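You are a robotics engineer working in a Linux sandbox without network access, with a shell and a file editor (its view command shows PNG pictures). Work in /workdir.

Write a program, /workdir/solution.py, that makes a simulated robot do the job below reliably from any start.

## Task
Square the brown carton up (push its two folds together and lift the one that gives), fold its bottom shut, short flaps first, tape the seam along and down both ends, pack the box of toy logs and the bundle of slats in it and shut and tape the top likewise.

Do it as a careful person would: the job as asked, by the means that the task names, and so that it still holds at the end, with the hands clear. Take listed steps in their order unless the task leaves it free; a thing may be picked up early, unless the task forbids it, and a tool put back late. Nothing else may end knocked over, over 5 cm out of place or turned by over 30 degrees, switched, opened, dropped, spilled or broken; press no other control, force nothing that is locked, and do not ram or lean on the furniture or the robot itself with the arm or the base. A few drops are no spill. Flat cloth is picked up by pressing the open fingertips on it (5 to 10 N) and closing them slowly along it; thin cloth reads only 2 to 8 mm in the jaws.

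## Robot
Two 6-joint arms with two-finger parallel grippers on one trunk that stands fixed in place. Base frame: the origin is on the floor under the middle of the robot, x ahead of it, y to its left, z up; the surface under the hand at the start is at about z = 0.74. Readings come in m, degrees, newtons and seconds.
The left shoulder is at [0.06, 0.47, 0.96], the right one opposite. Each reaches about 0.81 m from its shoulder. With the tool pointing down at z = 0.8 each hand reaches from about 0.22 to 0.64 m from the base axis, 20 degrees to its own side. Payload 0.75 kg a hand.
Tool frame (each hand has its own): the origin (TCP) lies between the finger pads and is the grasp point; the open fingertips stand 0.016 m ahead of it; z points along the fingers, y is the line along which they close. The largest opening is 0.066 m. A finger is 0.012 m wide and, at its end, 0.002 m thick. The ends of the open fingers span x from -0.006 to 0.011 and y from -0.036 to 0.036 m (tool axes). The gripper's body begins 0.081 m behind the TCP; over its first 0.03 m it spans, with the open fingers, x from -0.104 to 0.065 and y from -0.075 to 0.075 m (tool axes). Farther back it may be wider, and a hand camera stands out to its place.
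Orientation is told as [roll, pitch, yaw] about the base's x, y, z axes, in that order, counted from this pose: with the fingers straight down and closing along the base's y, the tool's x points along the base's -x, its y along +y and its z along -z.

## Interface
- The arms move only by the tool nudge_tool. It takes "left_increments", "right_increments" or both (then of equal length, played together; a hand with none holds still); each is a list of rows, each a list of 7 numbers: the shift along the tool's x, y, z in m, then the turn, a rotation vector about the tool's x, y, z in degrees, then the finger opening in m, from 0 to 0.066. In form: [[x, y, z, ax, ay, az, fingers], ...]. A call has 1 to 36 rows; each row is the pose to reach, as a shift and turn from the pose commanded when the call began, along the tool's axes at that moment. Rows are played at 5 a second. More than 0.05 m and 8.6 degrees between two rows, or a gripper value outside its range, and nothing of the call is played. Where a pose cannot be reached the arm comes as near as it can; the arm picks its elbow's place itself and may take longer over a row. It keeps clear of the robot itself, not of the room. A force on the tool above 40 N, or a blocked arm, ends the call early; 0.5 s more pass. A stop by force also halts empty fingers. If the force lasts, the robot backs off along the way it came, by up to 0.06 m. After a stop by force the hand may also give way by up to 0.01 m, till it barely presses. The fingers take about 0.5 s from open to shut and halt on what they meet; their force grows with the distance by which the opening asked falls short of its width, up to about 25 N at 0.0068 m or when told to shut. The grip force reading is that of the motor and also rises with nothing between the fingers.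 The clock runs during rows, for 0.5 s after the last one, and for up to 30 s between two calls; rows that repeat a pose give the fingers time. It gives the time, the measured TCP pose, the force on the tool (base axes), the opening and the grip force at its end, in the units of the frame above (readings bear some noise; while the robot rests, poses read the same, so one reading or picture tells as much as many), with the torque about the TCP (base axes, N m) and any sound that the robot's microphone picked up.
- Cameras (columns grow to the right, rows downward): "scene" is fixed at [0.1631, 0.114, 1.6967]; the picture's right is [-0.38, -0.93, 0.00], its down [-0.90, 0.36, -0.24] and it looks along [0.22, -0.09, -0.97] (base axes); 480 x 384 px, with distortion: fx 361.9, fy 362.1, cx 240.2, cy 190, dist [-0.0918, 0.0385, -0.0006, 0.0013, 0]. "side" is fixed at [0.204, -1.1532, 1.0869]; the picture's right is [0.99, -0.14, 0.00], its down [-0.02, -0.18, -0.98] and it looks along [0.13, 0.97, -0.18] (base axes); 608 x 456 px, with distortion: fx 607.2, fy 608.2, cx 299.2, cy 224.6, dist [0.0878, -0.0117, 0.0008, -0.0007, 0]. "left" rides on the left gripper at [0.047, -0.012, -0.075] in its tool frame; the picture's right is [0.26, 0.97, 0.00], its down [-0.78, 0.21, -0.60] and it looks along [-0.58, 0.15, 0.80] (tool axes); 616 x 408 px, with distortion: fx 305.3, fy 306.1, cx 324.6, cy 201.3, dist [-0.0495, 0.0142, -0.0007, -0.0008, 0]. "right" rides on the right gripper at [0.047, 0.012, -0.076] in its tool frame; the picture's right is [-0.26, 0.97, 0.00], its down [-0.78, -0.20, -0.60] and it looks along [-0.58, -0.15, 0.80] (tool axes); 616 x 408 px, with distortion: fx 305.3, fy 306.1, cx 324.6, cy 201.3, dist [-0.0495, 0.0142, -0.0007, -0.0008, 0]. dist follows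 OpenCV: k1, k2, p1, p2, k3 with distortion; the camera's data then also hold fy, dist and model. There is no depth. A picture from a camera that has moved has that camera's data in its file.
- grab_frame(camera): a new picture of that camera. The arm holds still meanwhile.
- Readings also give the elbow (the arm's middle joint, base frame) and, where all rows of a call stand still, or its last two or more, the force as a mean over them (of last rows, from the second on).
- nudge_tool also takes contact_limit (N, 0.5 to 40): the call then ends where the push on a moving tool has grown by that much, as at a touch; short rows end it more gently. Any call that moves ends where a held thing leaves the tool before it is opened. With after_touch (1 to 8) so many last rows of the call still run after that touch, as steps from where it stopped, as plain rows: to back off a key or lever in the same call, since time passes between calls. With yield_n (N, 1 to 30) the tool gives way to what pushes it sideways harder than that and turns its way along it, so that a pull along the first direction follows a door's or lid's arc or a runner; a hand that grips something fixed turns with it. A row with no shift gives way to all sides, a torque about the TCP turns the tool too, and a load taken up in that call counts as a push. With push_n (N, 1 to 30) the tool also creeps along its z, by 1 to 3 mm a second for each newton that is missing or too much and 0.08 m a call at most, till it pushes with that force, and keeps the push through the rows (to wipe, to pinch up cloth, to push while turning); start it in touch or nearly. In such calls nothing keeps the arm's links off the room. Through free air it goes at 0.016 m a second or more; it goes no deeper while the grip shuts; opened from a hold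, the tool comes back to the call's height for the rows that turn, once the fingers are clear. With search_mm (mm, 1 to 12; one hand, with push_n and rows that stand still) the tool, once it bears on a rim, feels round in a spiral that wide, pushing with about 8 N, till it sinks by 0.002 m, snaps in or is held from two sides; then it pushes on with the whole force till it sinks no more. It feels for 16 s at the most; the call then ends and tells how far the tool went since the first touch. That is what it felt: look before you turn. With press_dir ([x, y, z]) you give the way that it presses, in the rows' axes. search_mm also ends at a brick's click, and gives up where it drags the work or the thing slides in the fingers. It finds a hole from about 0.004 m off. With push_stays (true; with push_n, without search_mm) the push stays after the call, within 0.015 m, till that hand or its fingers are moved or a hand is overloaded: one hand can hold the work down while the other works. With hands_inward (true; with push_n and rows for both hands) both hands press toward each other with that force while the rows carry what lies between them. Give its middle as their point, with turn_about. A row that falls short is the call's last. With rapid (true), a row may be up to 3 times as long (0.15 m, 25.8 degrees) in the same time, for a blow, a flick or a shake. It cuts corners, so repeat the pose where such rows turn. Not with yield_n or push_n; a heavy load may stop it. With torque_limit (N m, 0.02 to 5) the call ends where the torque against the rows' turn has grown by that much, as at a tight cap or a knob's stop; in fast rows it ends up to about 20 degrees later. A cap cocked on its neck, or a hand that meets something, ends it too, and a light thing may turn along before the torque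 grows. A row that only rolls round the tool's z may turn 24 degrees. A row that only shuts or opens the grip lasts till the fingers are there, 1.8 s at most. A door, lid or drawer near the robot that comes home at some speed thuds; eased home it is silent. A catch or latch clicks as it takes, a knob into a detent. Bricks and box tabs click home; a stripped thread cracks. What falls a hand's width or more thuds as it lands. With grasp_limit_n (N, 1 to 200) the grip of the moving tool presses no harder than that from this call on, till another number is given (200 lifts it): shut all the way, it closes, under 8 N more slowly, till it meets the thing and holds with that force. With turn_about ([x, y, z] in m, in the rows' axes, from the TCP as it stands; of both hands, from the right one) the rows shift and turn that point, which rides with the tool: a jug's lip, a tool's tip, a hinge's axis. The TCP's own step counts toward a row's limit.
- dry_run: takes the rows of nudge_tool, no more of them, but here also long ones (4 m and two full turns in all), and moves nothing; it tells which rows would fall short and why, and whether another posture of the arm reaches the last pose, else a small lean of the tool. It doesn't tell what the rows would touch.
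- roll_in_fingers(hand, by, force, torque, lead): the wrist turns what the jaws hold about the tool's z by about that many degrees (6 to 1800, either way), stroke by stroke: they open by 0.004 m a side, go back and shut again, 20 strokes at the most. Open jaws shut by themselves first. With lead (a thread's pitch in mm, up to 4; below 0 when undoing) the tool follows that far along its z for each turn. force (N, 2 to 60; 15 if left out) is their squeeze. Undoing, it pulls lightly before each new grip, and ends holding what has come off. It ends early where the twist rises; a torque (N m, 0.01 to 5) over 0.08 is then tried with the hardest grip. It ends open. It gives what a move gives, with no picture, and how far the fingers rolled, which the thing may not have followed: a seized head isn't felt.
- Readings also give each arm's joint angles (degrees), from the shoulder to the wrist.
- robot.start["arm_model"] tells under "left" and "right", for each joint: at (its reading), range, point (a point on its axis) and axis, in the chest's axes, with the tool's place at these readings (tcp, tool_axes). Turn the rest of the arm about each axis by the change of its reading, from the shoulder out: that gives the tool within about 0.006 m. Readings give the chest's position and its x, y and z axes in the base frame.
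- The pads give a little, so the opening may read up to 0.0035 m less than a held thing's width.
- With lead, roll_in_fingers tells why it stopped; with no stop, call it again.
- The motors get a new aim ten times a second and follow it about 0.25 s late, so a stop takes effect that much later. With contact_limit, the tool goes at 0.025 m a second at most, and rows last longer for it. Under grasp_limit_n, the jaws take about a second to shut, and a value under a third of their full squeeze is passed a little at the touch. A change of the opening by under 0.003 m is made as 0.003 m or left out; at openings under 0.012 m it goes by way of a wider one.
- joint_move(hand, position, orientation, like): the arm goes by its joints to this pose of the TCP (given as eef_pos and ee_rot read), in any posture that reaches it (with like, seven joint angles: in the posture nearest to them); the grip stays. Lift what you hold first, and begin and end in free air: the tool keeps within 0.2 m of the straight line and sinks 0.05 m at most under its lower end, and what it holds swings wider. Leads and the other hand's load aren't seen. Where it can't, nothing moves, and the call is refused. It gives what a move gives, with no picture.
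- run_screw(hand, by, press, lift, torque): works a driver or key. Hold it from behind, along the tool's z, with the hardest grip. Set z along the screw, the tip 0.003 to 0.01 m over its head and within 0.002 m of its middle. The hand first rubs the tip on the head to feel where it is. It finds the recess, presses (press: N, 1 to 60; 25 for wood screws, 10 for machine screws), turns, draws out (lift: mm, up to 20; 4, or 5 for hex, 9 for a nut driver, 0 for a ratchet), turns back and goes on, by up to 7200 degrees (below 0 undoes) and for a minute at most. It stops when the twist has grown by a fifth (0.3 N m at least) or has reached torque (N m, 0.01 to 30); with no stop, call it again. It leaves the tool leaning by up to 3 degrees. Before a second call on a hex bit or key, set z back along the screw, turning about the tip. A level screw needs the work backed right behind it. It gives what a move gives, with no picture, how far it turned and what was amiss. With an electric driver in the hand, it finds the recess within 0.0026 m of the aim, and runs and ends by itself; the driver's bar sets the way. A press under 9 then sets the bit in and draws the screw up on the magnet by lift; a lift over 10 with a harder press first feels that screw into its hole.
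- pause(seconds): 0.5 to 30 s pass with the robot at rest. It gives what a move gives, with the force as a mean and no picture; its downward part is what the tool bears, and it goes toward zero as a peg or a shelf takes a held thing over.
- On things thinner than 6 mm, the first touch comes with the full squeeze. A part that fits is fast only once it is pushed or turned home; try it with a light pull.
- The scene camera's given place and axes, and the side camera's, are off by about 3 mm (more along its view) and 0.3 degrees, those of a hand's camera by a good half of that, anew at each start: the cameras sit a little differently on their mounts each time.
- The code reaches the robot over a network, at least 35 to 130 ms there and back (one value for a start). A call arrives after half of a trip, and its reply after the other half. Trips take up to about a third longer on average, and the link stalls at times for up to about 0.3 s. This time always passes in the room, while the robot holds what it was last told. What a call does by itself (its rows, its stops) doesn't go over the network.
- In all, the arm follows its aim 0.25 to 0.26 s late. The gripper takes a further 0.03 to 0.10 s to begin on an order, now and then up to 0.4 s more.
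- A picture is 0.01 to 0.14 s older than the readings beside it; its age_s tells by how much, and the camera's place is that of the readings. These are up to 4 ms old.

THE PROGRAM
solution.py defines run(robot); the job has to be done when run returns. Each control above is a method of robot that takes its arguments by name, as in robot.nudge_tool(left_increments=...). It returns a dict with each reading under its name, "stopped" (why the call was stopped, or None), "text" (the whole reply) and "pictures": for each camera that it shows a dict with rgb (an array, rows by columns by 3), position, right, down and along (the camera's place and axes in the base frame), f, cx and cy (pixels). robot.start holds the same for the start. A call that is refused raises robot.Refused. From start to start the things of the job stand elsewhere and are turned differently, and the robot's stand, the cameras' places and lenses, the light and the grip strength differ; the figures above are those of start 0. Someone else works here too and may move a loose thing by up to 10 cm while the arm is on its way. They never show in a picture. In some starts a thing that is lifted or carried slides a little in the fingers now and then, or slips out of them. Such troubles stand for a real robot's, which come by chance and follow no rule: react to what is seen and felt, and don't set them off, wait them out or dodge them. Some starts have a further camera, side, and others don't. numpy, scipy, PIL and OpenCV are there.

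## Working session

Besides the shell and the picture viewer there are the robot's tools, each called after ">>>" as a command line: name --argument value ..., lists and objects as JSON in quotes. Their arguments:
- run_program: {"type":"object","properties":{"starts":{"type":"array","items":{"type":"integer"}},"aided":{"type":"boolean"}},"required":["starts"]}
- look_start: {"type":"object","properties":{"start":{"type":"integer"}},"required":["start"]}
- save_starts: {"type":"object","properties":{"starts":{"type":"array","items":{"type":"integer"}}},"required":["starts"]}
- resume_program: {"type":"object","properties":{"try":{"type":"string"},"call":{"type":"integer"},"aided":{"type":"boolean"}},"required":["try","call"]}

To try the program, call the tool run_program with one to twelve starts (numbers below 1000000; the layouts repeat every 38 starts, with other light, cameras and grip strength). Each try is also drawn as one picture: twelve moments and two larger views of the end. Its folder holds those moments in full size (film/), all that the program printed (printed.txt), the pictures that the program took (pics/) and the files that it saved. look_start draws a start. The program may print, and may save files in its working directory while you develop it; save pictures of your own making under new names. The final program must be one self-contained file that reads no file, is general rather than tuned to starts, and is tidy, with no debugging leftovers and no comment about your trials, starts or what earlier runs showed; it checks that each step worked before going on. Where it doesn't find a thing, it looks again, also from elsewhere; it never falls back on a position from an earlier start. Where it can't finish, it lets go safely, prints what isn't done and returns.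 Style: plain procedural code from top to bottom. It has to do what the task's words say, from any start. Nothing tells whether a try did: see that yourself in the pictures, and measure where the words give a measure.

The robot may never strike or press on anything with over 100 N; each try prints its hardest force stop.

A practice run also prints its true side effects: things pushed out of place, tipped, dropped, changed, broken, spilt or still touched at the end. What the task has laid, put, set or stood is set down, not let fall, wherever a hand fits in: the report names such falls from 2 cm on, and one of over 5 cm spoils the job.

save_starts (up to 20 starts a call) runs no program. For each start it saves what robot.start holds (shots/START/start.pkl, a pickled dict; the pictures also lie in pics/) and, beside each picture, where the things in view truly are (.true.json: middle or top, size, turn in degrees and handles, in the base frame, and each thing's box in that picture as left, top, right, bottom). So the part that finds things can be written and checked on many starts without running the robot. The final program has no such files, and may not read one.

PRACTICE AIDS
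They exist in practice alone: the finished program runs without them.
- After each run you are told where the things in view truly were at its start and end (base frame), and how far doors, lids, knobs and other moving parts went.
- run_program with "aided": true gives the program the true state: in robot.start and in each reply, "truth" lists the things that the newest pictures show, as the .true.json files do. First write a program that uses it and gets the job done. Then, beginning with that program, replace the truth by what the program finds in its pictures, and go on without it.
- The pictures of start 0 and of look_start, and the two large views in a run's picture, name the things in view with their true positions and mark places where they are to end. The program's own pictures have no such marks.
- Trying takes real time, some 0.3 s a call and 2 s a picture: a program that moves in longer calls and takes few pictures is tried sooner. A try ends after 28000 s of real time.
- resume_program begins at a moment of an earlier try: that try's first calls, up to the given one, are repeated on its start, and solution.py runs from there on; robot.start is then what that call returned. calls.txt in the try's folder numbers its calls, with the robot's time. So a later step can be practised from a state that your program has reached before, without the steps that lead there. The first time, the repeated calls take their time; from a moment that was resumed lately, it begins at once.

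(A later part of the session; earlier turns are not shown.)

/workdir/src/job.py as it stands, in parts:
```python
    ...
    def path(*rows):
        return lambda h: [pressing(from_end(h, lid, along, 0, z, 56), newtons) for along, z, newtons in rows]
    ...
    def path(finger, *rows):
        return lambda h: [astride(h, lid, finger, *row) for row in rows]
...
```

View /tmp/e3.png

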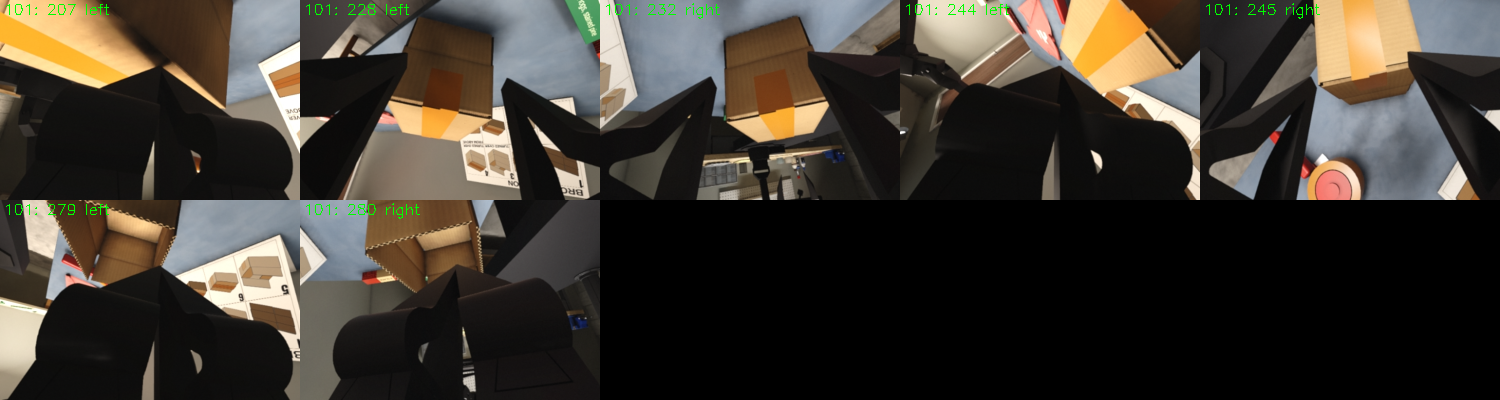

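View /tmp/s95.png

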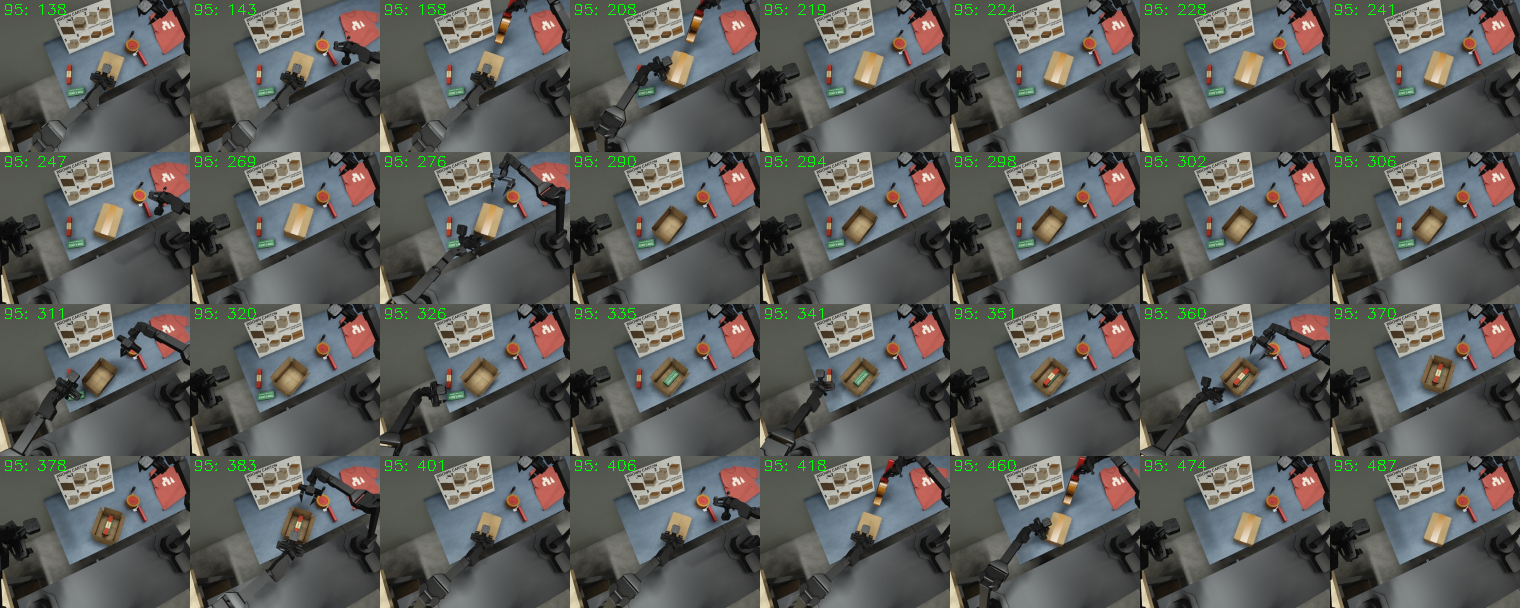

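View /tmp/s96.png

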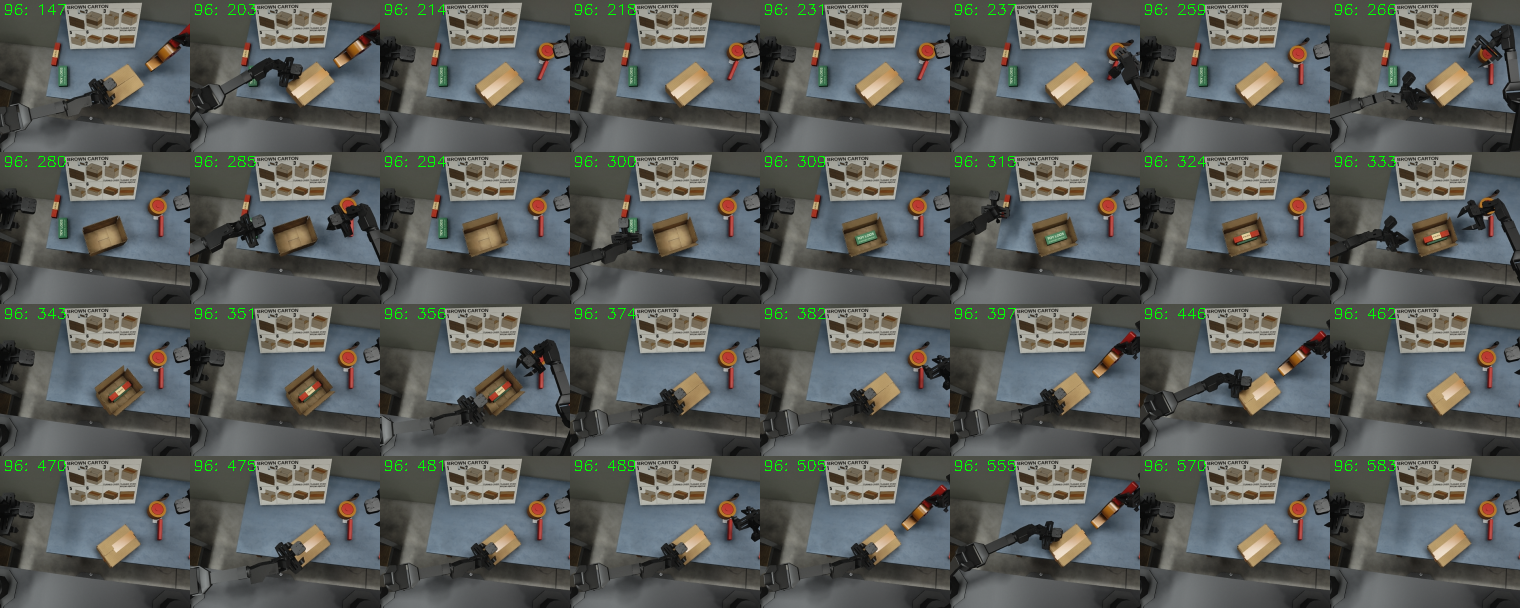

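```bash
cd /workdir && python3 - <<'E'
import glob,os,cv2,numpy as np
rows=[]
for r,s in ((121,94),(121,124),(122,111)):
    fs=sorted(glob.glob(f'runs/{r}_start{s}/pics/*_scene.png'),key=lambda f:int(os.path.basename(f).split('_')[0]))
    ims=[]
    for f in fs:
        im=cv2.imread(f)[20:330,70:440]; im=cv2.resize(im,(150,126),interpolation=cv2.INTER_AREA); cv2.putText(im,f"{s}:{os.path.basename(f)[:3]}",(3,12),0,0.45,(0,255,0)); ims.append(im)
    while len(ims)%12: ims.append(np.zeros((126,150,3),np.uint8))
    rows+= [np.hstack(ims[i:i+12]) for i in range(0,len(ims),12)]
cv2.imwrite('/tmp/s.png',np.vstack(rows))
E
```

```text
(no output)
```

View /tmp/s.png

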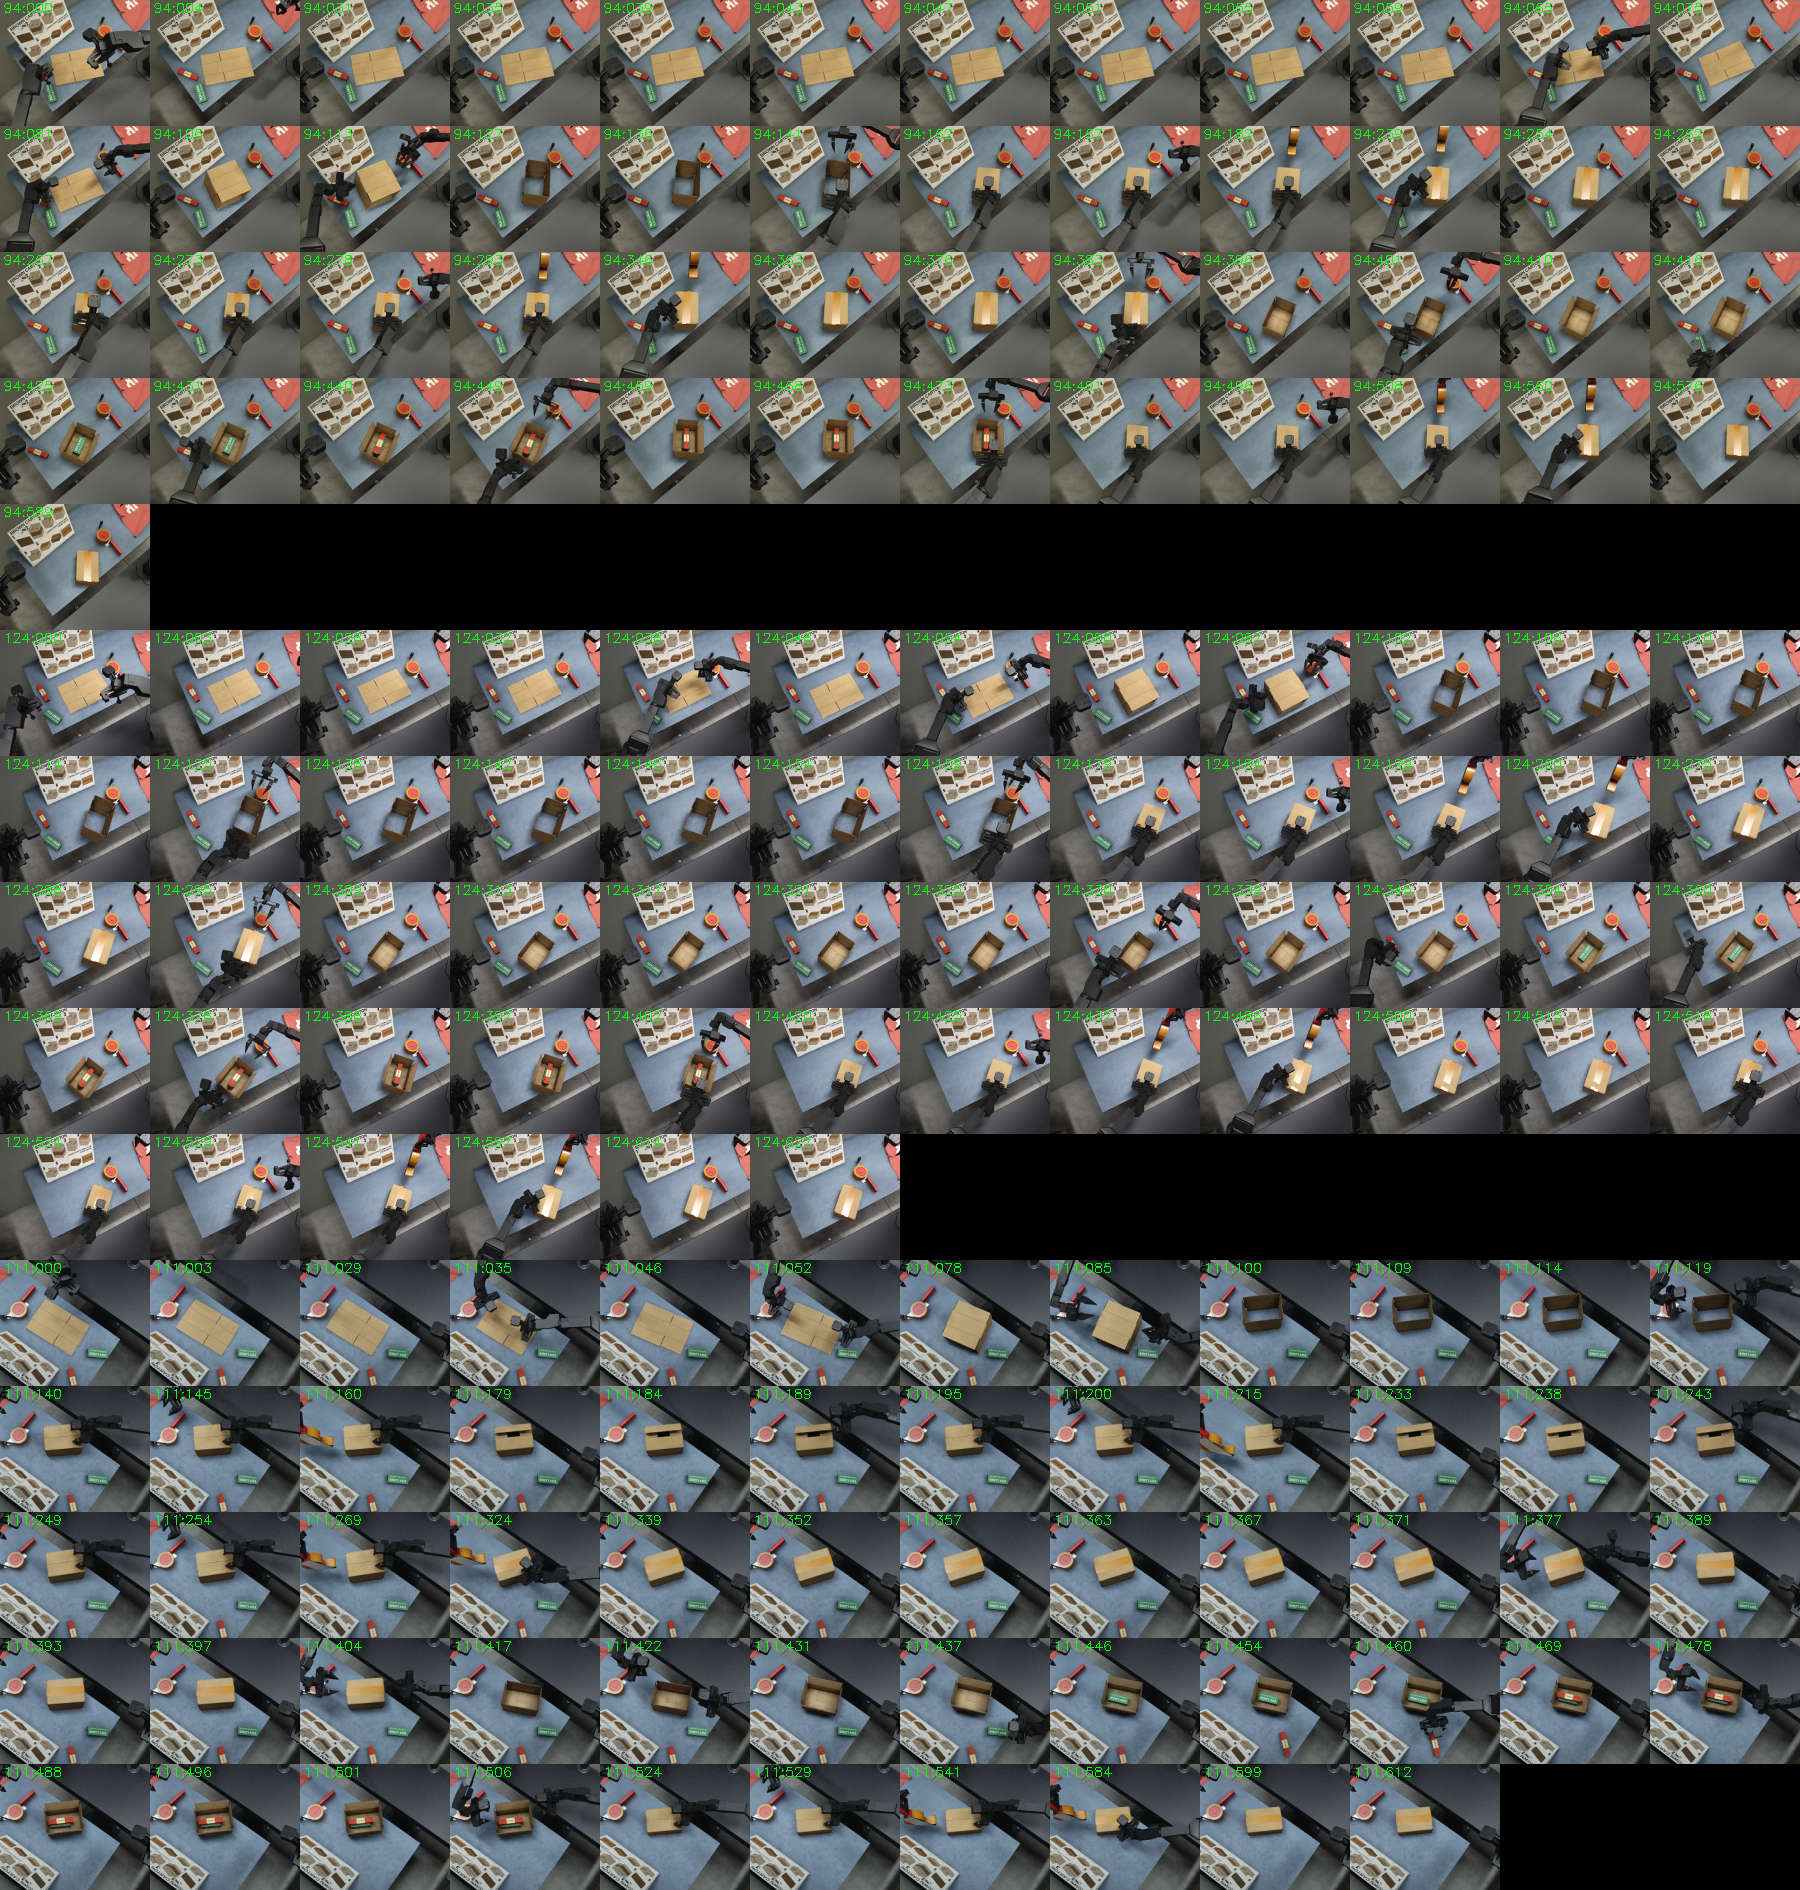

